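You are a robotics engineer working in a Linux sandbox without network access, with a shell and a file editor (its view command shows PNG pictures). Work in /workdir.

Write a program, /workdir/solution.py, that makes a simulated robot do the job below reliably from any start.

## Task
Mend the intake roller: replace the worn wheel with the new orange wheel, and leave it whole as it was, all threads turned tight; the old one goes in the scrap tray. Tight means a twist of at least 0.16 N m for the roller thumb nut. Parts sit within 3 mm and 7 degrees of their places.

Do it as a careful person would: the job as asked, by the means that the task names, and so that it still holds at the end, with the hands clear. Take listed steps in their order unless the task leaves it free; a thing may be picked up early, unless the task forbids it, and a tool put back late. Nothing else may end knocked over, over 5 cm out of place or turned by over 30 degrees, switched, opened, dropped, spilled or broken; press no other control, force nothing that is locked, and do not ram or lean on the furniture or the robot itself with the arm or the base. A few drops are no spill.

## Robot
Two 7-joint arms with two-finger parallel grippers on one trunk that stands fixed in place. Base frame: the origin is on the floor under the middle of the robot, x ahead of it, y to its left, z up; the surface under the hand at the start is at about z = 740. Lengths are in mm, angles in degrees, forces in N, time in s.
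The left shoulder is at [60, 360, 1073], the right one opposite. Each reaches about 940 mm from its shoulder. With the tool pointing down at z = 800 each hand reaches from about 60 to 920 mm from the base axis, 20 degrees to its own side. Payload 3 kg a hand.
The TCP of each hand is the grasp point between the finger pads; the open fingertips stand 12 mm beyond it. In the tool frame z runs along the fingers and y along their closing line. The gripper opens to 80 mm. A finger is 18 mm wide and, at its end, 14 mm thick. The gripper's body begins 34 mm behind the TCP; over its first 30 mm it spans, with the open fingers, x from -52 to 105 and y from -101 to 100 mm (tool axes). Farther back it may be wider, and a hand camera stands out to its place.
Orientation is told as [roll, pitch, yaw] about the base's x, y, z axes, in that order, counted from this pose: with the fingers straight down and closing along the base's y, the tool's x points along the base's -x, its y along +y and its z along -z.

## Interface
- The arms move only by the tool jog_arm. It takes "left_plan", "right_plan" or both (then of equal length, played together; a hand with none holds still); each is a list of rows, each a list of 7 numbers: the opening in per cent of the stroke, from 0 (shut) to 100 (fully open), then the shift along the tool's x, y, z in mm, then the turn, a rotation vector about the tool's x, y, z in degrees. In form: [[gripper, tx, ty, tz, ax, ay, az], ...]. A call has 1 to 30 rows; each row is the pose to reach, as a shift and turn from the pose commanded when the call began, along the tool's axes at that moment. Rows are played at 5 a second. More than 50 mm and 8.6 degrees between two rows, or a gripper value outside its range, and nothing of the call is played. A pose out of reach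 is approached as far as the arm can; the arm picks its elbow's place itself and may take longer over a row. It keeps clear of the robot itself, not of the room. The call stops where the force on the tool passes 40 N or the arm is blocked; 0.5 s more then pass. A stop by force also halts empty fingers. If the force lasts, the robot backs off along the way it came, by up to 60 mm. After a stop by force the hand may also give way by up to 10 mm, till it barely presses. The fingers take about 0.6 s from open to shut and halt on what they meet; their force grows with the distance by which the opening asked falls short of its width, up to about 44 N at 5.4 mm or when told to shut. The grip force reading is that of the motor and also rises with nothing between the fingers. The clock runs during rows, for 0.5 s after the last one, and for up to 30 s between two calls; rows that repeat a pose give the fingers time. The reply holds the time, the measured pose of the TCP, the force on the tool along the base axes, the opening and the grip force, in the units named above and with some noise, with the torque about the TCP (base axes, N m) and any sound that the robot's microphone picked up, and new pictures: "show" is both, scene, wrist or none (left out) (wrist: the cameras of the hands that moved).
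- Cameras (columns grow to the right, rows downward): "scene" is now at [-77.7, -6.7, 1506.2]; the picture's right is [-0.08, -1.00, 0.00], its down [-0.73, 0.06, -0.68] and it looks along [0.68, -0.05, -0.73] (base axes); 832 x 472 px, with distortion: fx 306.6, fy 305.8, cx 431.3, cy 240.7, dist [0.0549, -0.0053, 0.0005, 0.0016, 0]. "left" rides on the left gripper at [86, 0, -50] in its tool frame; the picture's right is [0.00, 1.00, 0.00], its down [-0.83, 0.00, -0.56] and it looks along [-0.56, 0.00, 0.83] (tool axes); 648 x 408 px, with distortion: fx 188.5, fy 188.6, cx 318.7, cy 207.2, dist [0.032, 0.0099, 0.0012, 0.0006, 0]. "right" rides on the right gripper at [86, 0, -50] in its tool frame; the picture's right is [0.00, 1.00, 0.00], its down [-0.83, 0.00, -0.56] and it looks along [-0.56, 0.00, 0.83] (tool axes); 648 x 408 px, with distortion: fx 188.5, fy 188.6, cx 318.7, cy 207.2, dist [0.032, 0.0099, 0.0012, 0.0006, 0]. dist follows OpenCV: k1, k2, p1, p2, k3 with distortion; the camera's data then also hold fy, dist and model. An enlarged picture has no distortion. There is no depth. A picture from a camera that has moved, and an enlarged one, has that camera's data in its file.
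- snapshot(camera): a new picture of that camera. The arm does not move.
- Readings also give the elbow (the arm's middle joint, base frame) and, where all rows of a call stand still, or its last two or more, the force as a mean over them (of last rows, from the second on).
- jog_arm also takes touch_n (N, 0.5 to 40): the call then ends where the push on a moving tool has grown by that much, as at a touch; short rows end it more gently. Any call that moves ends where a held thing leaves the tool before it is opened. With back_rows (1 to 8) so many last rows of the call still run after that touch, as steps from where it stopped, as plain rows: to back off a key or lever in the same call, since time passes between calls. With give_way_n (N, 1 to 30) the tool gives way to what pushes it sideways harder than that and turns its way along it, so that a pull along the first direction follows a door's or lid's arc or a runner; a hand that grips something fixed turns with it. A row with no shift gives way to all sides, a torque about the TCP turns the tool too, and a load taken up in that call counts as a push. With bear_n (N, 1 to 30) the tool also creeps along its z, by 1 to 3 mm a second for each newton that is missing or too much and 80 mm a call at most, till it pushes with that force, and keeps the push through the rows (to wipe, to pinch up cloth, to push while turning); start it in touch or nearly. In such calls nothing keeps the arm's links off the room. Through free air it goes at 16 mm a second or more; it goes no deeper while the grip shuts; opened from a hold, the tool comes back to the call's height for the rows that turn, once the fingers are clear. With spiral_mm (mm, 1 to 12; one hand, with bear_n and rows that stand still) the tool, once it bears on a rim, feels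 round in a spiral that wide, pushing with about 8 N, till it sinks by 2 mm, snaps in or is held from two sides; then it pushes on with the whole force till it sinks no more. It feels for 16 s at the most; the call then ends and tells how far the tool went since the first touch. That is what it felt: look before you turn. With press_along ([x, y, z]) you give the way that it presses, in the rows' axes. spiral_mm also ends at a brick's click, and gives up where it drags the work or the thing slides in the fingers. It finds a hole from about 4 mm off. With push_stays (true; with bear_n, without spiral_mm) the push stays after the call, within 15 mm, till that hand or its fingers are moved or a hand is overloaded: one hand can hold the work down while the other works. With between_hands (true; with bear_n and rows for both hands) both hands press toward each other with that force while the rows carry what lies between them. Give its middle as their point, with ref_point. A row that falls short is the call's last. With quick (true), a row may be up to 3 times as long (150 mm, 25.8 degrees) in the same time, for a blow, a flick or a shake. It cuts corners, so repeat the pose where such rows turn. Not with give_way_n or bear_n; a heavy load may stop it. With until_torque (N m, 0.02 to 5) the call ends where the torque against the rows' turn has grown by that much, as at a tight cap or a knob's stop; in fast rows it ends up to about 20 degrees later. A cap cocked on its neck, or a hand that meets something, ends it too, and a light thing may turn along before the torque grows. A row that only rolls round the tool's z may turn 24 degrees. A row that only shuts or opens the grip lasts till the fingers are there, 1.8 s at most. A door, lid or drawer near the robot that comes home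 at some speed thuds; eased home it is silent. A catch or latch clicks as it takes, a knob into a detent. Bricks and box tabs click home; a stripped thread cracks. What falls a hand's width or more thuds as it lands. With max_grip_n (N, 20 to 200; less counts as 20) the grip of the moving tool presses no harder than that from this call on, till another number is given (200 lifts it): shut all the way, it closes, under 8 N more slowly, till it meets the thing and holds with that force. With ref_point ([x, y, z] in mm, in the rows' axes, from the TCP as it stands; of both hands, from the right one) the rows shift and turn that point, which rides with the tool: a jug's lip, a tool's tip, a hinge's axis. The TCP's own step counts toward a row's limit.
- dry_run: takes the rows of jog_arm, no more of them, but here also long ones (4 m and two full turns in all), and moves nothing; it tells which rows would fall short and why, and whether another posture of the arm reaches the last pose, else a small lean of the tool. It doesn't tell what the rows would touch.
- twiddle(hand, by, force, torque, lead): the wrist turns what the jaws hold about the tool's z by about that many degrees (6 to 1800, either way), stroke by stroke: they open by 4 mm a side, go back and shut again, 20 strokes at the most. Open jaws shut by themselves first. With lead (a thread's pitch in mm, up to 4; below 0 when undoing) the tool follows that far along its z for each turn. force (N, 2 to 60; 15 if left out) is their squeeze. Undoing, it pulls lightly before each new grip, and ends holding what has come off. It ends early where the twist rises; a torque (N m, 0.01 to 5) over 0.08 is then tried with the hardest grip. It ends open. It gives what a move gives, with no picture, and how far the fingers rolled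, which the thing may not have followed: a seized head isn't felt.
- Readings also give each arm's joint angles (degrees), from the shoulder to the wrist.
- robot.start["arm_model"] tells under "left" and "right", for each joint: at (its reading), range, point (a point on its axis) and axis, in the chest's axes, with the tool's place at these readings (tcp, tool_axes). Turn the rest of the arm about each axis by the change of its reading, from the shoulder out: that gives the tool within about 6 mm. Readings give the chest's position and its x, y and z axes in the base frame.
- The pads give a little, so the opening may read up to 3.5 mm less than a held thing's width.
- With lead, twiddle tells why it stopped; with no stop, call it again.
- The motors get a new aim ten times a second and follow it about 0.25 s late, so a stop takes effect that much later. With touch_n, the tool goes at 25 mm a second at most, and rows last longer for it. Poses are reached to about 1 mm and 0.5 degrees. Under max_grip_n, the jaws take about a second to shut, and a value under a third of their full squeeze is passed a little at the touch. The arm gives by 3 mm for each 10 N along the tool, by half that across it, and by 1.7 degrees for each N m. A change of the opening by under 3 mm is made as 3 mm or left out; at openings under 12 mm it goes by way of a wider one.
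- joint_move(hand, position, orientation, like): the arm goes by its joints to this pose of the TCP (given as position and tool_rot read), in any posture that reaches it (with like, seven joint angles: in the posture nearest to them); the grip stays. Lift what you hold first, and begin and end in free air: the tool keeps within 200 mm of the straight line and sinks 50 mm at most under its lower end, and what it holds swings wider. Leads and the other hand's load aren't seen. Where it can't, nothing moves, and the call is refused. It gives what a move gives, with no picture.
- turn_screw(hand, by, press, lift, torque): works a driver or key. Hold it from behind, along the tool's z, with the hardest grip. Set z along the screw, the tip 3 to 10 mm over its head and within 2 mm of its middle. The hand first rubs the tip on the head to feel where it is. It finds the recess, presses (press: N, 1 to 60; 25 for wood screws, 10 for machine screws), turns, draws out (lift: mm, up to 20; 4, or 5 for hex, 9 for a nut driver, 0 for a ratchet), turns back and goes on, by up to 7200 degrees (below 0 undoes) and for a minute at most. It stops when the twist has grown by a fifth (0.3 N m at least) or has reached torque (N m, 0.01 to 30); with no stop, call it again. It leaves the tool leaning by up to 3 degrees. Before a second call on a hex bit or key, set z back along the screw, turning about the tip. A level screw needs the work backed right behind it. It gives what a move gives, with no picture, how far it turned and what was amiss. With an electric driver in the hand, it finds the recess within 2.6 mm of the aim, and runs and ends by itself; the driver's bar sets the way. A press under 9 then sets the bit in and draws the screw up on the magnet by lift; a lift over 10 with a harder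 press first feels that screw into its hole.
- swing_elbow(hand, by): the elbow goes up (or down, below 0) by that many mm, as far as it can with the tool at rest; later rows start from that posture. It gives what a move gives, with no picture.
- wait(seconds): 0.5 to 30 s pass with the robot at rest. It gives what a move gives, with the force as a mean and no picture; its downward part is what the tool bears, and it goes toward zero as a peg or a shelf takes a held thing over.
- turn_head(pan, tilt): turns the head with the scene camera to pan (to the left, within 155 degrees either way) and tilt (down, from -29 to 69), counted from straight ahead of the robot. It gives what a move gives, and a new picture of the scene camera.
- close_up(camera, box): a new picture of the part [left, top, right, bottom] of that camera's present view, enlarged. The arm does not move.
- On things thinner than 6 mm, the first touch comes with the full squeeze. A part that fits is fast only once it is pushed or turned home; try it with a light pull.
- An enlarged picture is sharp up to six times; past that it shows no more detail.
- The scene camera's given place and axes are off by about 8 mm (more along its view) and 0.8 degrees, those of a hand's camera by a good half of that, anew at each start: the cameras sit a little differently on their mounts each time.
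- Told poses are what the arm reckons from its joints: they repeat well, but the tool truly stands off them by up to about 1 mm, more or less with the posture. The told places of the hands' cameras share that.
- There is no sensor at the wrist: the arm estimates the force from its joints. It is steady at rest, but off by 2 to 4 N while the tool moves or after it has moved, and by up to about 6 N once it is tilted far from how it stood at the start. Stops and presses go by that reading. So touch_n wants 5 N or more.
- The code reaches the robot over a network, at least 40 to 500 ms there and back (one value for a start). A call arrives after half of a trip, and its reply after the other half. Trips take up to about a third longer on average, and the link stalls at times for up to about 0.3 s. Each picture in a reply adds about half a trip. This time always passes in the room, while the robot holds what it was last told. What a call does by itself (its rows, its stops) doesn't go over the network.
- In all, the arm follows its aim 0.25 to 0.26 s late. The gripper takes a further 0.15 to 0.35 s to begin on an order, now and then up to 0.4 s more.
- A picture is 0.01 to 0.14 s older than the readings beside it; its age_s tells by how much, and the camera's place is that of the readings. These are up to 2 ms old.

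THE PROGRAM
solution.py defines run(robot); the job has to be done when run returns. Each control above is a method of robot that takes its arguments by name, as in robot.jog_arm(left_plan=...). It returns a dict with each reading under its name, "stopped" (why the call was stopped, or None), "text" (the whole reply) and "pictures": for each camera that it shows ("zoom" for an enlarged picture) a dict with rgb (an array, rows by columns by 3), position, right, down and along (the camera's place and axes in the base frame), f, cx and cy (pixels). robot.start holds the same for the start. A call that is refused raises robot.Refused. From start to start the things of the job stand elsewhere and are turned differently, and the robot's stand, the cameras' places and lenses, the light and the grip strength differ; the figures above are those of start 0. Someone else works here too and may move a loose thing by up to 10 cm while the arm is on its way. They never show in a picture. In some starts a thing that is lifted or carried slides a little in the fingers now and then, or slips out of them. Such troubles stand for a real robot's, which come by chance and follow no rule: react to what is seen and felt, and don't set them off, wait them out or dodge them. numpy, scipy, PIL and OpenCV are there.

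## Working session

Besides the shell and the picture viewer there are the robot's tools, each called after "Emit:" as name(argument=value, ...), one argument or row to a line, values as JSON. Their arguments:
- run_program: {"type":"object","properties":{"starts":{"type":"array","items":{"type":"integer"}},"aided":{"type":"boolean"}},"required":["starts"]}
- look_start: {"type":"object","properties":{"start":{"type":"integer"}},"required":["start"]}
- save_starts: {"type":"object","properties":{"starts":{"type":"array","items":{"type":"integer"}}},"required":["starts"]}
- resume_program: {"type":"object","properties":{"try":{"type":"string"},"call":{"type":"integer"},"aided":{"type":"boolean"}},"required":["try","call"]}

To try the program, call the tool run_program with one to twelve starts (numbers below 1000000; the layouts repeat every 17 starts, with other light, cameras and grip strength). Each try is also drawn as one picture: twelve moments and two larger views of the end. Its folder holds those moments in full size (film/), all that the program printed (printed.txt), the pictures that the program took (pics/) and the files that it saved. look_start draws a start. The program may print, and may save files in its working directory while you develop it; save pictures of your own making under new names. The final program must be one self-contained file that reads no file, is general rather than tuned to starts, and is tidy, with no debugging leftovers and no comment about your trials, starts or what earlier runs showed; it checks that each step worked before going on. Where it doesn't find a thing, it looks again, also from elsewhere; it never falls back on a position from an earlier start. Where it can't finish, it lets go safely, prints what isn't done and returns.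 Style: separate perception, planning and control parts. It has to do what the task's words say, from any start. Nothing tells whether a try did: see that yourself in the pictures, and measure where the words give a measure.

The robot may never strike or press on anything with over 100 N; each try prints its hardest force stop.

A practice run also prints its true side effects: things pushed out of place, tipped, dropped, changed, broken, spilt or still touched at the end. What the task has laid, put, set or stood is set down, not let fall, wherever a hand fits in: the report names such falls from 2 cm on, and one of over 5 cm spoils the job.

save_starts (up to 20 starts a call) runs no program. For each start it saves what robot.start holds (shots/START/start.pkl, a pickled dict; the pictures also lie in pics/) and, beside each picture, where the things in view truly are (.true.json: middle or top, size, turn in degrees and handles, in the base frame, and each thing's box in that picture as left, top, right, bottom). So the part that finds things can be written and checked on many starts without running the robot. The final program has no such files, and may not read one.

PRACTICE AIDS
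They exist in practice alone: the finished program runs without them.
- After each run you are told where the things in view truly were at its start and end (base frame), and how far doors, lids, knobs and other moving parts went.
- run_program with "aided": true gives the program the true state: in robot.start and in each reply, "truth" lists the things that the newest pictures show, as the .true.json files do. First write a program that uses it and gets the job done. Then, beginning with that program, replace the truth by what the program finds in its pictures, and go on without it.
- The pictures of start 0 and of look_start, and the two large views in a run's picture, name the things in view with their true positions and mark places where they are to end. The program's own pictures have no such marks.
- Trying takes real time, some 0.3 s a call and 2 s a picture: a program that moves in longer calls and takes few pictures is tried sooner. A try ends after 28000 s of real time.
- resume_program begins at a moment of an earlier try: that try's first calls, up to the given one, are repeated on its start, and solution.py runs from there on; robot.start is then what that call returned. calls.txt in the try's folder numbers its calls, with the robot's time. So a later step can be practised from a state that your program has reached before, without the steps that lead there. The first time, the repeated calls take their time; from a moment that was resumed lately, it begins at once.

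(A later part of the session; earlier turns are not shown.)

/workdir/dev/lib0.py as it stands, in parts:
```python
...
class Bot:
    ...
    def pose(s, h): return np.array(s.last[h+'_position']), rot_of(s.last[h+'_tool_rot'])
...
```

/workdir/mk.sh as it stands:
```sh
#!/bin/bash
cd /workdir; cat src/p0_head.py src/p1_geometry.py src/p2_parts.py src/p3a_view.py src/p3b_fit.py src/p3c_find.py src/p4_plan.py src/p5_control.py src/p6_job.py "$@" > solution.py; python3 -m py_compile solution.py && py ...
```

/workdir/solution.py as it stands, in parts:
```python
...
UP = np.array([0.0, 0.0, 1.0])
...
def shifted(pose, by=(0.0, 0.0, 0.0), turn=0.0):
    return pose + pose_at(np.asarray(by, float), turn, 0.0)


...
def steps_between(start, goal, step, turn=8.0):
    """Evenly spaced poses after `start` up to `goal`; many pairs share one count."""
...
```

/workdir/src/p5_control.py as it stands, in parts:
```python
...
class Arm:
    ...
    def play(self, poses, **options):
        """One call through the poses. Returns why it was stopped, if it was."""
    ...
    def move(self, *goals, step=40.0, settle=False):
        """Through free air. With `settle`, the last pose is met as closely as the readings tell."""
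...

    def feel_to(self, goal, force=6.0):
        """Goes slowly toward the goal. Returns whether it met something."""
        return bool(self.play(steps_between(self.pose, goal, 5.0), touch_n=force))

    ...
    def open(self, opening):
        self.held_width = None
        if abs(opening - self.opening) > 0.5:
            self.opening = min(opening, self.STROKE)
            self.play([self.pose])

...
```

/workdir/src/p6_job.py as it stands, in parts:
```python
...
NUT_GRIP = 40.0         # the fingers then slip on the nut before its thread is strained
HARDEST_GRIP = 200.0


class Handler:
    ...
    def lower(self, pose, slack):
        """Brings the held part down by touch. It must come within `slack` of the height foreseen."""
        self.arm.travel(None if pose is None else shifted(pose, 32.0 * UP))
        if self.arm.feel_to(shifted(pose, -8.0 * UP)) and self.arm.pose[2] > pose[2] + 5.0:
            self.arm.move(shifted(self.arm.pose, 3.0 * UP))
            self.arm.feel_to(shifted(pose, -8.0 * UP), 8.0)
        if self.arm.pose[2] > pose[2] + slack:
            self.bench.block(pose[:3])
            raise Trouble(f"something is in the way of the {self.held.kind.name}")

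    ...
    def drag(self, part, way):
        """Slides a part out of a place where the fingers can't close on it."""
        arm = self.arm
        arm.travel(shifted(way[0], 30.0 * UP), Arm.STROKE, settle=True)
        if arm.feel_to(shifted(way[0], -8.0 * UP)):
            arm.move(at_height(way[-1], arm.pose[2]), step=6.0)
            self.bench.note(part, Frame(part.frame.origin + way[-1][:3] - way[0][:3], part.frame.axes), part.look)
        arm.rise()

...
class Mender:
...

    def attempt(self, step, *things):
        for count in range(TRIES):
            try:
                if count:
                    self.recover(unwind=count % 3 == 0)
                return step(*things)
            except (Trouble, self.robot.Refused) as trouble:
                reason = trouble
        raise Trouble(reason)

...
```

```bash
cd /workdir && cat src/p6_job.py | tail -n +381; cat dev/harness.py
```

```text
            if pan is not None:
                self.main.stand_by()
                self.helper.stand_by()
                picture = self.robot.turn_head(pan=pan, tilt=45.0)["pictures"]["scene"]

    def survey(self):
        for foot in self.roller_candidates():
            if foot[1] * self.main.arm.linkage.side < 0:
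                self.main, self.helper = self.helper, self.main
            self.helper.stand_by()
            if self.main.observer.measure_roller(foot):
                return
        raise Trouble("the roller was not found")

    def look_for(self, thing):
        pose = self.main.arm.pose
        self.main.observer.find(thing, self.bench.cruising(pose) if pose[4] > 20.0 else None)

    def measure_shaft(self):
        spacer = self.parts[-3]
        grip = self.main.planner.at_shaft(spacer)
        self.main.arm.travel(None if grip is None else self.bench.cruising(grip), Arm.STROKE)
        yaw = self.main.observer.shaft_yaw()
        for part in (self.new_wheel, *self.parts):
            part.yaw = yaw

    def locate(self, part):
        """Finds a part that got away, on the shaft or on the bench."""
        if part in self.bench.stack or part in self.bench.loose:
            return
        level = self.main.observer.level_on_shaft(part)
        if level is not None:
            return self.bench.mount(part, level)
        try:
            self.main.observer.find(part)
        except Trouble:
            if part.kind is NUT:
                raise
            self.feel_for(part)

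    def feel_for(self, part):
        """Makes sure by touch of a part that should be on its seat but was not seen."""
        self.bench.mount(part, part.seat)
        self.take_on_shaft(part)
        self.main.let_go()
        self.main.arm.rise()

    # ------------------------------------------------------------ loose parts

    def fetch(self, part):
        """Takes a part from the bench in the grip that it needs at the shaft."""
        main = self.main
        ready = (part.kind.upright, part.kind.flipped if part.kind is WORN_WHEEL else None)
        for _ in range(TRIES):
            grip = main.planner.fitting(part) if part.look in ready else None
            main.observer.find(part, None if grip is None else self.bench.cruising(hover_pose(grip)))
            grip = main.planner.fitting(part) if part.look in ready else None
            if grip is not None:
                return main.pick_up(part, grip)
            self.improve(part, turn_over=part.look not in ready and not part.lies)
        raise Trouble(f"the {part.kind.name} can't be brought into a good grip")

    def improve(self, part, turn_over):
        """Does one thing toward having a part upright at a place where it is easy to take."""
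        main, helper = self.main, self.helper
        grip = main.planner.taking(part, (0.0,)) if turn_over else None
        if grip is not None:
            return self.turn_over(part, grip)
        ways = ((main, main.grip_to_shift, main.shift), (helper, helper.grip_to_shift, helper.shift),
                (main, main.planner.dragging, main.drag), (helper, helper.planner.dragging, helper.drag))
        for handler, plan, act in ways:
            way = plan(part)
            if way is not None and handler is main:
                return act(part, way)
            if way is not None:
                main.stand_by()
                act(part, way)
                return helper.stand_by()
        if not self.bench.overlook(part.frame.origin):
            raise Trouble(f"the {part.kind.name} is out of reach")

    def turn_over(self, part, grip):
        """One hand picks the part up, the other takes it by its underside and sets it down."""
        giver, taker = self.main, self.helper
        giver.pick_up(part, grip)
        for bank in (45.0, -45.0):
            offer = giver.planner.offering(bank)
            grip = None if offer is None else taker.planner.receiving(part.kind, offer)
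            if grip is not None:
                break
        else:
            raise Trouble("the hands can't meet")
        giver.arm.travel(offer, settle=True)
        taker.arm.travel(backed_off(grip, 80.0), approach_opening(part.kind))
        taker.arm.move(backed_off(grip, 30.0), settle=True)
        taker.take(part, grip, Frame.of_tool(grip).carrying(giver.hold))
        giver.let_go()
        part.look = part.kind.upright
        giver.arm.move(backed_off(offer, 80.0), step=20.0)
        giver.stand_by()
        taker.set_down()
        taker.stand_by()

    # ------------------------------------------------------------ stripping the shaft

    def take_on_shaft(self, part):
        main, bench = self.main, self.bench
        grip = main.planner.for_strokes(part.level, STROKE_TURN) if part.kind is NUT else main.planner.at_shaft(part)
        main.arm.travel(None if grip is None else bench.cruising(grip), Arm.STROKE, settle=True)
        main.observer.look_round()
        main.arm.open(approach_opening(part.kind))
        main.arm.move(shifted(grip, 14.0 * UP), step=25.0)
        try:
            main.take(part, grip, Frame.upright(bench.foot + part.level * UP, part.yaw))
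        except Trouble:
            bench.forget(part)
            raise

    def lift_off_shaft(self, part):
        main = self.main
        self.take_on_shaft(part)
        if part.kind is NUT:
            self.unscrew(part)
        main.arm.rise()
        self.bench.forget(part)
        main.check_hold()
        if part.look.period == 120:
            part.yaw += 60.0 * (abs(wrap(main.held_frame().yaw - part.yaw, WINDOW_PITCH)) > WINDOW_PITCH / 4)

    def take_off(self, part):
        self.locate(part)
        if part in self.bench.stack:
            self.lift_off_shaft(part)
            self.main.set_down()

    def scrap(self, wheel):
        main, bench = self.main, self.bench
        self.locate(wheel)
        main.observer.find(self.tray)
        if wheel in bench.stack:
            self.lift_off_shaft(wheel)
            self.new_wheel.yaw = wheel.yaw
        else:
            self.look_for(wheel)
            if bench.in_tray(wheel.frame.origin) and (self.laid_in_tray or not main.can_move(wheel)):
                return
            self.fetch(wheel)
            main.check_hold()
        self.laid_in_tray = False
        main.lower(main.planner.scrapping(main.hold, self.tray), 12.0)
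        bench.note(wheel, main.let_go(8.0), wheel.look)
        self.laid_in_tray = True
        main.arm.rise()
        for thing in (self.tray, wheel):
            main.observer.find(thing, bench.cruising(main.arm.pose))
        if not bench.in_tray(wheel.frame.origin):
            raise Trouble("the worn wheel is not in the tray")

    # ------------------------------------------------------------ rebuilding

    def bring_to_stud(self, part):
        """Holds a part just over the stud, in line with the shaft. Returns the pose that would have it home."""
        main, bench = self.main, self.bench
        self.take_off(part)
        self.fetch(part)
        grip = main.planner.for_strokes(part.seat, -STROKE_TURN) if part.kind is NUT else main.planner.seating(part, main.hold)
        main.arm.travel(None if grip is None else bench.cruising(grip), settle=True)
        if not main.check_hold():
            raise Trouble(f"the {part.kind.name} has slid in the fingers")
        if part.look.period:
            grip = shifted(grip, turn=wrap(part.yaw - Frame.of_tool(grip).carrying(main.hold).yaw, 60.0))
        home = shifted(grip, bench.foot + part.seat * UP - Frame.of_tool(grip).carrying(main.hold).origin)
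        main.arm.move(shifted(home, (STUD_TOP + 5.0 - part.seat) * UP), step=15.0, settle=True)
        return home

    def slide_home(self, part, home):
        """Lowers the held part along the shaft. On the hexagon's end it feels for the way in; once in, it is pushed straight on."""
        arm, entered = self.main.arm, home[2] + HEX_TOP - part.seat - 5.0
        for twist in (0.0, 3.0, -3.0, 6.0, -6.0, None):
            arm.feel_to(at_height(arm.pose, home[2] - 5.0), 14.0 if arm.pose[2] < entered else 6.0)
            if arm.measured()[2] < home[2] + 3.0:
                return
            if twist is None:
                raise Trouble(f"the {part.kind.name} does not go onto the shaft")
            if arm.pose[2] > entered:
                arm.move(shifted(at_height(home, arm.pose[2] + 2.0), turn=twist), settle=True)
            arm.search_down(2.0)

    def put_on(self, part):
        main, arm = self.main, self.main.arm
        self.slide_home(part, self.bring_to_stud(part))
        self.bench.mount(part, part.seat)
        main.let_go()
        arm.rise()
        level = main.observer.level_on_shaft(part)
        if level is None:
            self.feel_for(part)
        elif level != part.seat:
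            part.level = level
            raise Trouble(f"the {part.kind.name} is not home")

    # ------------------------------------------------------------ the thumb nut

    def nut_is_caught(self):
        """Tries the held nut with a light pull."""
        arm = self.main.arm
        rest, before = arm.pose, arm.measured()[2]
        arm.play([shifted(rest, 3.0 * UP)] * 2)
        caught = arm.measured()[2] - before < 1.8
        if caught:
            arm.play([rest])
        return caught

    def regrip_nut(self, nut, start):
        arm = self.main.arm
        arm.open(NUT_REGRIP)
        arm.roll(start[3] - arm.pose[3])
        arm.move(at_height(start, arm.pose[2]), settle=True)
        self.main.grip(nut)

    def unscrew(self, nut):
        arm = self.main.arm
        start = self.main.planner.on_shaft(NUT, nut.level, arm.pose[3])
        for _ in range(16):
            if arm.roll(STROKE_TURN, PITCH * STROKE_TURN / 360):
                raise Trouble("the thumb nut jams")
            if not self.nut_is_caught():
                return
            self.regrip_nut(nut, start)
        raise Trouble("the thumb nut does not come off")

    def start_thread(self, nut, home):
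        arm = self.main.arm
        arm.feel_to(shifted(home, 5.0 * UP))
        if arm.measured()[2] > home[2] + NUT_LEAD_IN + 2.0:
            arm.search_down(2.0)
        self.bench.mount(nut, nut.seat + NUT_LEAD_IN)
        for _ in range(3):
            arm.roll(-STROKE_TURN, bear_n=5)
            if self.nut_is_caught():
                return
            arm.roll(STROKE_TURN)
        self.bench.forget(nut)
        raise Trouble("the thumb nut does not take the thread")

    def twist_on_nut(self):
        """Turns the nut a little from a fresh, hard grip and lets go. Returns the twist that it bore at rest."""
        arm = self.main.arm
        arm.open(NUT_REGRIP)
        arm.grip(2 * NUT.radius, HARDEST_GRIP)
        arm.roll(-2.5)
        loaded = arm.twist
        arm.open(NUT_REGRIP)
        return loaded - arm.twist

    def tighten(self, nut, start):
        """Runs the nut down in quick strokes, finishes it slowly till the fingers slip, and measures the twist."""
        arm = self.main.arm
        for _ in range(20):
            self.regrip_nut(nut, start)
            if arm.roll(-STROKE_TURN, -PITCH * STROKE_TURN / 360, until_torque=SEATING_TWIST):
                self.regrip_nut(nut, start)
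                arm.roll(-48.0, step=5.0)
                if self.twist_on_nut() >= TIGHT:
                    return
        raise Trouble("the thumb nut does not come tight")

    def screw_on(self, nut):
        main = self.main
        home = self.bring_to_stud(nut)
        self.start_thread(nut, home)
        self.tighten(nut, main.planner.on_shaft(NUT, nut.seat, home[3]))
        main.let_go()
        main.arm.rise()
        level = main.observer.level_on_shaft(nut)
        if level is None or abs(level - nut.seat) > 3.0:
            self.bench.forget(nut)
            raise Trouble("the thumb nut is not home")
        nut.level = nut.seat


def run(robot):
    mender = Mender(robot)
    steps = mender.steps()
    for done, (_, step, thing) in enumerate(steps):
        try:
            mender.attempt(step, *[thing] * (thing is not None))
        except Trouble as trouble:
            mender.leave_safely()
            print(f"Stopped: {trouble}. Not done: {'; '.join(name for name, _, _ in steps[done:])}.")
            return
    print("The roller is mended and the worn wheel is in the scrap tray.")


# ======== development harness
import pickle, time, traceback, sys
np.set_printoptions(precision=1, suppress=True, linewidth=200)
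_CFG=eval(open('/workdir/dev/cfg.txt').read())
_LOG=open('log.txt','w'); _CALLS=open('moves.txt','w'); _FITS=[]; _M=[]; _S=[]
def log(*a):
    r=_S[0]; print(f'[{r.n}] t={r.t}',*[np.round(v,1) if isinstance(v,(float,np.ndarray)) else v for v in a],file=_LOG,flush=True)
_NAMES={'green wheel':'green wheel','orange wheel':'orange wheel','worn wheel':'worn wheel','spacer':'roller spacer','bearing':'roller bearing','thumb nut':'roller thumb nut','scrap tray':'rol scrap'}
class Spy:
    def __init__(s,robot): s._r=robot; s.start=robot.start; s.Refused=robot.Refused; s.n=0; s.last=robot.start; s.t=0; s.truth=robot.start.get('truth') or []; s.zooms=0; s.dropped=0; s.rng=np.random.default_rng(int(abs(sum(robot.start['left_position'])*1000+robot.start['pictures']['scene']['position'][0]*77))+_CFG.get('seed',0)) if 'pictures' in robot.start and 'scene' in robot.start['pictures'] else np.random.default_rng(_CFG.get('seed',0))
    def __getattr__(s,name):
        f=getattr(s._r,name)
        def call(**kw):
            if name=='jog_arm' and _CFG.get('drops') and _M:
                h='left' if 'left_plan' in kw else 'right'; H=[x for x in (_M[0].main,_M[0].helper) if x.arm.name==h][0]; rows=kw[h+'_plan']
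                if H.arm.holds and H.held is not None and len(kw)==1 and len(rows)>=4 and sys._getframe(2).f_code.co_name=='move' and H is _M[0].main and H.arm.pose[4]<60 and s.dropped<_CFG['drops'] and H.held.kind.name in _CFG.get('kinds',[H.held.kind.name]) and s.rng.random()<_CFG['p']:
                    s.dropped+=1; k=s.rng.integers(1,len(rows)+1); rows=[list(x) for x in rows[:k]]
                    f(**{h+'_plan':rows}); s.n+=1
                    f(**{h+'_plan':[[min(100,(2*H.held.kind.radius+6)/0.8),0,0,0,0,0,0]]}); s.n+=1
                    r=dict(f(**{h+'_plan':[[0,0,0,0,0,0,0]]})); s.n+=1; r['stopped']='the held thing left the tool'; s.t=r['t']
                    log('NOTE DROP',H.held.kind.name,np.array(r[h+'_position'])-H.bench.foot); return r
            r=f(**kw); s.n+=1; s.last=r; s.t=r.get('t',s.t); s.zooms+=name=='close_up'
            if r.get('pictures') and r.get('truth'): s.truth=r['truth']
            x=[l for l in r['text'].split('\n') if l.startswith(('heard','stopped')) or 'reach' in l or 'went' in l]
            x=[l[:170] for l in x if 'changed by as much' not in l]
            if x: log('   TEXT',' | '.join(x))
            if name=='jog_arm':
                h='left' if 'left_plan' in kw else 'right'
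                print(s.n,s.t,h,len(kw[h+'_plan']),{k:v for k,v in kw.items() if 'plan' not in k and k!='press_along'},r[h+'_position'],r[h+'_tool_rot'],'F',r[h+'_wrist_force'],'M',r[h+'_moment'],'o',r[h+'_opening'],r[h+'_gripper_force'],[int(v) for v in r[h+'_joint angles']],bool(r['stopped']),file=_CALLS,flush=True)
            return r
        return call
def _wrap(cls,name,before=None,after=None):
    f=getattr(cls,name)
    def g(self,*a,**k):
        if before: before(self,*a,**k)
        r=f(self,*a,**k)
        if after: after(self,r,*a,**k)
        return r
    setattr(cls,name,g)
def _fi(self,view,kind): self.kind=kind
_wrap(OutlineFitter,'__init__',_fi)
def _fit(self,fit,look,guess,*a,**k):
    kind=self.kind; r=_S[0]; c=fit.frame.place(UP*look.height/2); txt=''; t=None
    fr=sys._getframe(2); tag=fr.f_code.co_name
    if tag in('inspect','<listcomp>'): tag=fr.f_back.f_code.co_name
    ts=[t for t in r.truth if t['name']==_NAMES.get(kind.name)]
    if ts:
        t=min(ts,key=lambda t:np.linalg.norm(np.array(t.get('centre') or t['top'])-c)); e=c-np.array(t.get('centre') or t['top'])
        txt=f"err {e} tilt {t.get('tilt')}"
    log('  ',tag,kind.name,kind.looks.index(look),fit.frame.origin,f'yaw {fit.frame.yaw:.1f} lean {fit.frame.lean:.1f} share {fit.share:.2f}',txt)
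    _FITS.append(dict(n=r.n,zoom=r.zooms-1,tag=tag,kind=kind.name,look=kind.looks.index(look),view={k:v for k,v in vars(self.view).items() if k!='rgb'},fit=(fit.frame.origin,fit.frame.axes,fit.share),guess=(guess.origin,guess.axes),truth=t))
_wrap(OutlineFitter,'fit',after=_fit)
_sh=sifted_hold
def sifted_hold(hold,seen,*a):
    r=_sh(hold,seen,*a); log('   hold shift',r[0],'lean',r[1],'raw',seen.origin-hold.origin)
    if r[0]>2.5 or r[1]>4: log('NOTE slid',r[0],r[1])
    return r
def _reh(self,cost,stops,*a,**k):
    fr=sys._getframe(2)
    while fr.f_code.co_name in('choose','choose_way','g'): fr=fr.f_back
    n=fr.f_code.co_name; ok=np.isfinite(cost)
    if n!='viewpoint' or not ok.any(): log('   plan',self.arm.name,n,f'{ok.sum()}/{len(ok)}',cost.min())
_wrap(Planner,'rehearse',after=_reh)
def _ft(self,r,goal,*a): log('   felt',r,self.measured()[:3]-goal[:3])
_wrap(Arm,'feel_to',after=_ft)
_wrap(Arm,'grip',after=lambda s,r,w,f: r or log('NOTE grip missed',s.width,w))
_wrap(Mender,'twist_on_nut',after=lambda s,r: log('NOTE twist',str(round(r,2))))
_wrap(Observer,'level_on_shaft',after=lambda s,r,p: log('   level',p.kind.name,r))
_wrap(Observer,'measure_roller',after=lambda s,r,f: log('   foot',r,s.bench.foot,'mount',s.camera.mount,s.arm.name))
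_wrap(Handler,'pick_up',lambda s,p,g: log('   pick',s.arm.name,p.kind.name,g))
for _c,_n in ((Handler,'shift'),(Handler,'drag'),(Mender,'turn_over'),(Mender,'feel_for'),(Arm,'unwind'),(Bench,'overlook')):
    _wrap(_c,_n,lambda s,*a,_n=_n: log('NOTE',_n,getattr(getattr(s,'arm',None),'name',''),a and hasattr(a[0],'kind') and a[0].kind.name))
def _ti(self,*a):
    Exception.__init__(self,*a); log('TROUBLE',*a,' <- '.join(f.name for f in traceback.extract_stack()[::-1][1:9] if f.name not in('g','attempt','run'))[:90])
Trouble.__init__=_ti
def _at(self,step,*things):
    log('STEP',step.__name__,*[t.kind.name for t in things])
    try:
        st=dict(parts=self.parts,new_wheel=self.new_wheel,tray=self.tray)
        pack=lambda t:dict(vars(t),kind=None,look=t.kind.looks.index(t.look),frame=t.frame and (t.frame.origin,t.frame.axes))
        allt=[*self.parts,self.new_wheel,self.tray]; b=self.bench
        pickle.dump(dict(things=[pack(t) for t in allt],bench={k:v for k,v in vars(b).items() if k not in('stack','loose','grid')},stack=[allt.index(t) for t in b.stack],loose=[allt.index(t) for t in b.loose],main=self.main.arm.name,laid=self.laid_in_tray,
            arms={h.arm.name:dict(pose=h.arm.pose,opening=h.arm.opening,mount=h.observer.camera.mount,wood=h.observer.camera.wood) for h in (self.main,self.helper)}),open(f'state{_S[0].n}.pkl','wb'))
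    except Exception as e: log('state not saved',repr(e))
_wrap(Mender,'attempt',_at)
_wrap(Mender,'__init__',lambda s,r:_M.append(s))
_run=run
def run(robot):
    spy=Spy(robot); _S.append(spy)
    pickle.dump(robot.start,open('start.pkl','wb'))
    try: _run(spy); log('END')
    except Exception as e:
        log('END CRASH',repr(e),' <- '.join(f'{f.name}:{f.lineno}' for f in traceback.extract_tb(e.__traceback__)[::-1] if f.name!='g'))
    pickle.dump(_FITS,open('fits.pkl','wb'))
```

```bash
cd /workdir && cat src/p1_geometry.py | sed -n 1,102p; grep -n "STUD_TOP\b.*=\|HEX_TOP\b.*=\|^STACK\|^CRUISE" src/*.py; grep -n -A8 "^STACK" src/p2_parts.py
```

```text
# ---------------------------------------------------------------- geometry

UP = np.array([0.0, 0.0, 1.0])
FINGERS_DOWN = np.diag([1.0, -1.0, -1.0])


class Trouble(Exception):
    """A step did not work."""


def wrap(angle, period=360.0):
    return (angle + period / 2) % period - period / 2


def unit(vectors):
    return vectors / (np.linalg.norm(vectors, axis=-1, keepdims=True) + 1e-9)


def direction(heading):
    angle = np.radians(heading)
    return np.stack([np.cos(angle), np.sin(angle), np.zeros_like(angle)], -1)


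def level_distance(a, b):
    return np.linalg.norm(a[..., :2] - b[..., :2], axis=-1)


def pose_at(position, heading, tilt, bank=0.0):
    """Poses of the TCP are arrays [x, y, z, heading, tilt, bank], one or many.

    The camera's side of the hand faces `heading`, the fingers lean that way by `tilt`, and
    `bank` slants their closing line. Headings are not wrapped, so they tell the way to turn.
    """
    return np.stack(np.broadcast_arrays(*np.moveaxis(position, -1, 0), heading, tilt, bank), -1).astype(float)


def tool_axes(pose):
    angles = np.stack([pose[..., 3], pose[..., 5], -pose[..., 4]], -1)
    turn = Rotation.from_euler("ZXY", angles.reshape(-1, 3), degrees=True).as_matrix()
    return (turn @ FINGERS_DOWN).reshape(*pose.shape[:-1], 3, 3)


def pose_from(position, axes, near_heading):
    heading, bank, pitch = Rotation.from_matrix(axes @ FINGERS_DOWN).as_euler("ZXY", degrees=True)
    return pose_at(position, near_heading + wrap(heading - near_heading), -pitch, bank)


def shifted(pose, by=(0.0, 0.0, 0.0), turn=0.0):
    return pose + pose_at(np.asarray(by, float), turn, 0.0)


def at_height(place, z):
    place = np.array(place, float)
    place[..., 2] = z
    return place


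def steps_between(start, goal, step, turn=8.0):
    """Evenly spaced poses after `start` up to `goal`; many pairs share one count."""
    way = goal - start
    slant = np.sin(np.radians(max(np.abs(start[..., 5]).max(), np.abs(goal[..., 5]).max())))
    angle = np.sqrt(np.square(way[..., 3:]).sum(-1) + 2 * slant * np.abs(way[..., 3] * way[..., 4])).max()
    count = max(1, int(np.ceil(max(np.linalg.norm(way[..., :3], axis=-1).max() / step, angle / turn))))
    return [start + way * k / count for k in range(1, count + 1)]


@dataclass(frozen=True)
class Frame:
    """An origin and axes. A part's frame is at the middle of its underside, with x toward a corner of its bore."""
    origin: np.ndarray
    axes: np.ndarray

    @classmethod
    def upright(cls, origin, yaw=0.0):
        return cls(np.array(origin, float), Rotation.from_euler("z", yaw, degrees=True).as_matrix())

    @classmethod
    def of_tool(cls, pose):
        return cls(pose[:3], tool_axes(pose))

    @property
    def yaw(self):
        return float(np.degrees(np.arctan2(self.axes[1, 0] - self.axes[0, 1], self.axes[0, 0] + self.axes[1, 1])))

    @property
    def lean(self):
        return float(np.degrees(np.arccos(np.clip(self.axes[2, 2], -1, 1))))

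    def place(self, points):
        return self.origin + points @ self.axes.T

    def moved(self, change):
        """Shifted by change[:3] and turned about its origin by the rotation vector change[3:]."""
        return Frame(self.origin + change[:3], Rotation.from_rotvec(change[3:], degrees=True).as_matrix() @ self.axes)

    def carrying(self, inner):
        return Frame(self.place(inner.origin), self.axes @ inner.axes)

    def seen_from(self, outer):
        return Frame((self.origin - outer.origin) @ outer.axes, outer.axes.T @ self.axes)
src/p2_parts.py:139:STACK = ((WORN_WHEEL, 117.2), (SPACER, 129.9), (GREEN_WHEEL, 154.9), (SPACER, 167.6), (BEARING, 192.4), (NUT, 203.2))
src/p2_parts.py:140:HEX_TOP, STUD_TOP = 198.5, 216.5
src/p4_plan.py:5:CRUISE = 255.0      # height of the TCP over the bench at which a held part clears the shaft
src/p6_job.py:553:        main.arm.move(shifted(home, (STUD_TOP + 5.0 - part.seat) * UP), step=15.0, settle=True)
139:STACK = ((WORN_WHEEL, 117.2), (SPACER, 129.9), (GREEN_WHEEL, 154.9), (SPACER, 167.6), (BEARING, 192.4), (NUT, 203.2))
140-HEX_TOP, STUD_TOP = 198.5, 216.5
141-PITCH = 1.25
142-BENCH_HEIGHT = 740.0    # roughly; it is measured at the roller
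143-TRAY_FLOOR, TRAY_WALL = 4.0, 3.0
144-
145-
146-def hand_balls(opening, side=1):
147-    """The hand as balls [x, y, z, radius] in tool axes: the fingers, the body, and the camera with the wrist.
```

```bash
cd /workdir && cat dev/sum.sh; for d in runs/037_start*; do echo $d $(grep -c 'passed its limit' $d/log.txt) $(grep 'TEXT' $d/log.txt | grep -o 'grew[^(]*\|grown by [0-9.]*' | head -2 | tr '\n' ' '); done; grep TEXT runs/037_start113/log.txt | head -20 | cut -c1-230
```

```text
#!/bin/bash
# compact summary of a run: dev/sum.sh 018
for d in $(ls -d /workdir/runs/$1_start* | sort -t t -k4 -n); do
  echo "== ${d##*_}: $(grep ' END' $d/log.txt | cut -c1-250) | $(grep -h 'Stopped\|mended' $d/printed.txt | cut -c1-110)"
  grep -h 'heard\|TROUBLE\|NOTE' $d/log.txt | cut -c1-170 | head -${2:-8}
done
runs/037_start112 0 grew by the amount asked; the commanded pose is now the measured one
runs/037_start113 0 grew by the amount asked; the commanded pose is now the measured one
runs/037_start114 1 grew by the amount asked; the commanded pose is now the measured one
runs/037_start115 1 grew by the amount asked; the commanded pose is now the measured one
runs/037_start116 0 grew by the amount asked; the commanded pose is now the measured one
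runs/037_start117 0 grew by the amount asked; the commanded pose is now the measured one
runs/037_start118 0 grew by the amount asked; the commanded pose is now the measured one
runs/037_start119 0 grew by the amount asked; the commanded pose is now the measured one
runs/037_start120 0 grew by the amount asked; the commanded pose is now the measured one
runs/037_start121 0 grew by the amount asked; the commanded pose is now the measured one
[222] t=311.4    TEXT the right tool went since the first touch: [-0.3, -0.1, -77.5]
[255] t=359.9    TEXT the right tool went since the first touch: [0.7, 0.3, -16.2] | stopped in row 3 (right hand): it sank and bears again, or is held from two sides; the commanded pose is now the measured one
[257] t=365.1    TEXT the right tool went since the first touch: [0.0, 0.0, -8.5] | stopped in row 3 (right hand): it sank and bears again, or is held from two sides; the commanded pose is now the measured one
[282] t=408.0    TEXT the right tool went since the first touch: [0.3, 0.4, 0.0] | stopped in row 3 (right hand): it sank and bears again, or is held from two sides; the commanded pose is now the measured one
[306] t=441.6    TEXT the right tool went since the first touch: [0.9, 0.9, -30.9] | stopped in row 3 (right hand): it sank and bears again, or is held from two sides; the commanded pose is now the measured one
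[390] t=571.2    TEXT stopped in row 12 (right hand): the torque grew by the amount asked; the commanded pose is now the measured one
```

```bash
cd /workdir && cp -r src dev/src_backup_037 && python3 - <<'E'
import re
def sub(path,a,b):
    s=open(path).read(); assert s.count(a)==1,(path,a,s.count(a)); open(path,'w').write(s.replace(a,b))
sub('src/p5_control.py','''    def feel_to(self, goal, force=6.0):
        """Goes slowly toward the goal. Returns whether it met something."""
        return bool(self.play(steps_between(self.pose, goal, 5.0), touch_n=force))''','''    def feel_to(self, goal, force=6.0, step=5.0):
        """Goes slowly toward the goal. Returns whether it met something."""
        return bool(self.play(steps_between(self.pose, goal, step), touch_n=force))''')
sub('src/p6_job.py','''        if self.arm.feel_to(shifted(pose, -8.0 * UP)) and self.arm.pose[2] > pose[2] + 5.0:
            self.arm.move(shifted(self.arm.pose, 3.0 * UP))
            self.arm.feel_to(shifted(pose, -8.0 * UP), 8.0)''','''        if self.arm.feel_to(shifted(pose, -8.0 * UP), step=GENTLY) and self.arm.pose[2] > pose[2] + 5.0:
            self.arm.move(shifted(self.arm.pose, 3.0 * UP))
            self.arm.feel_to(shifted(pose, -8.0 * UP), 8.0, GENTLY)''')
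sub('src/p6_job.py','''        if arm.feel_to(shifted(way[0], -8.0 * UP)):''','''        if arm.feel_to(shifted(way[0], -8.0 * UP), step=GENTLY):''')
sub('src/p6_job.py','''HARDEST_GRIP = 200.0
''','''HARDEST_GRIP = 200.0
GENTLY = 2.5            # mm a row, on the way down to the bench
''')
sub('src/p6_job.py','''    def attempt(self, step, *things):
        for count''','''    def attempt(self, step, *things):
        """Repeats a step that fails, is refused, or meets a picture that its sums can't handle."""
        for count''')
sub('src/p6_job.py','''            except (Trouble, self.robot.Refused) as trouble:
                reason''','''            except (Trouble, self.robot.Refused, ValueError) as trouble:
                reason''')
E
sed -i 's/def _ft(self,r,goal,\*a)/def _ft(self,r,goal,*a,**k)/' dev/harness.py
./mk.sh && wc -l solution.py && grep -n "open(\|pickle\|truth\|print(" solution.py | grep -v "arm.open\|def open\|\.open("; tail -15 solution.py
```

```text
1865 solution.py
654:            self.bare |= self.footprint(thing)
661:    def footprint(self, thing):
706:            known |= self.footprint(thing)
1863:            print(f"Stopped: {trouble}. Not done: {'; '.join(name for name, _, _ in steps[done:])}.")
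1865:    print("The roller is mended and the worn wheel is in the scrap tray.")
            raise Trouble("the thumb nut is not home")
        nut.level = nut.seat


def run(robot):
    mender = Mender(robot)
    steps = mender.steps()
    for done, (_, step, thing) in enumerate(steps):
        try:
            mender.attempt(step, *[thing] * (thing is not None))
        except Trouble as trouble:
            mender.leave_safely()
            print(f"Stopped: {trouble}. Not done: {'; '.join(name for name, _, _ in steps[done:])}.")
            return
    print("The roller is mended and the worn wheel is in the scrap tray.")
```

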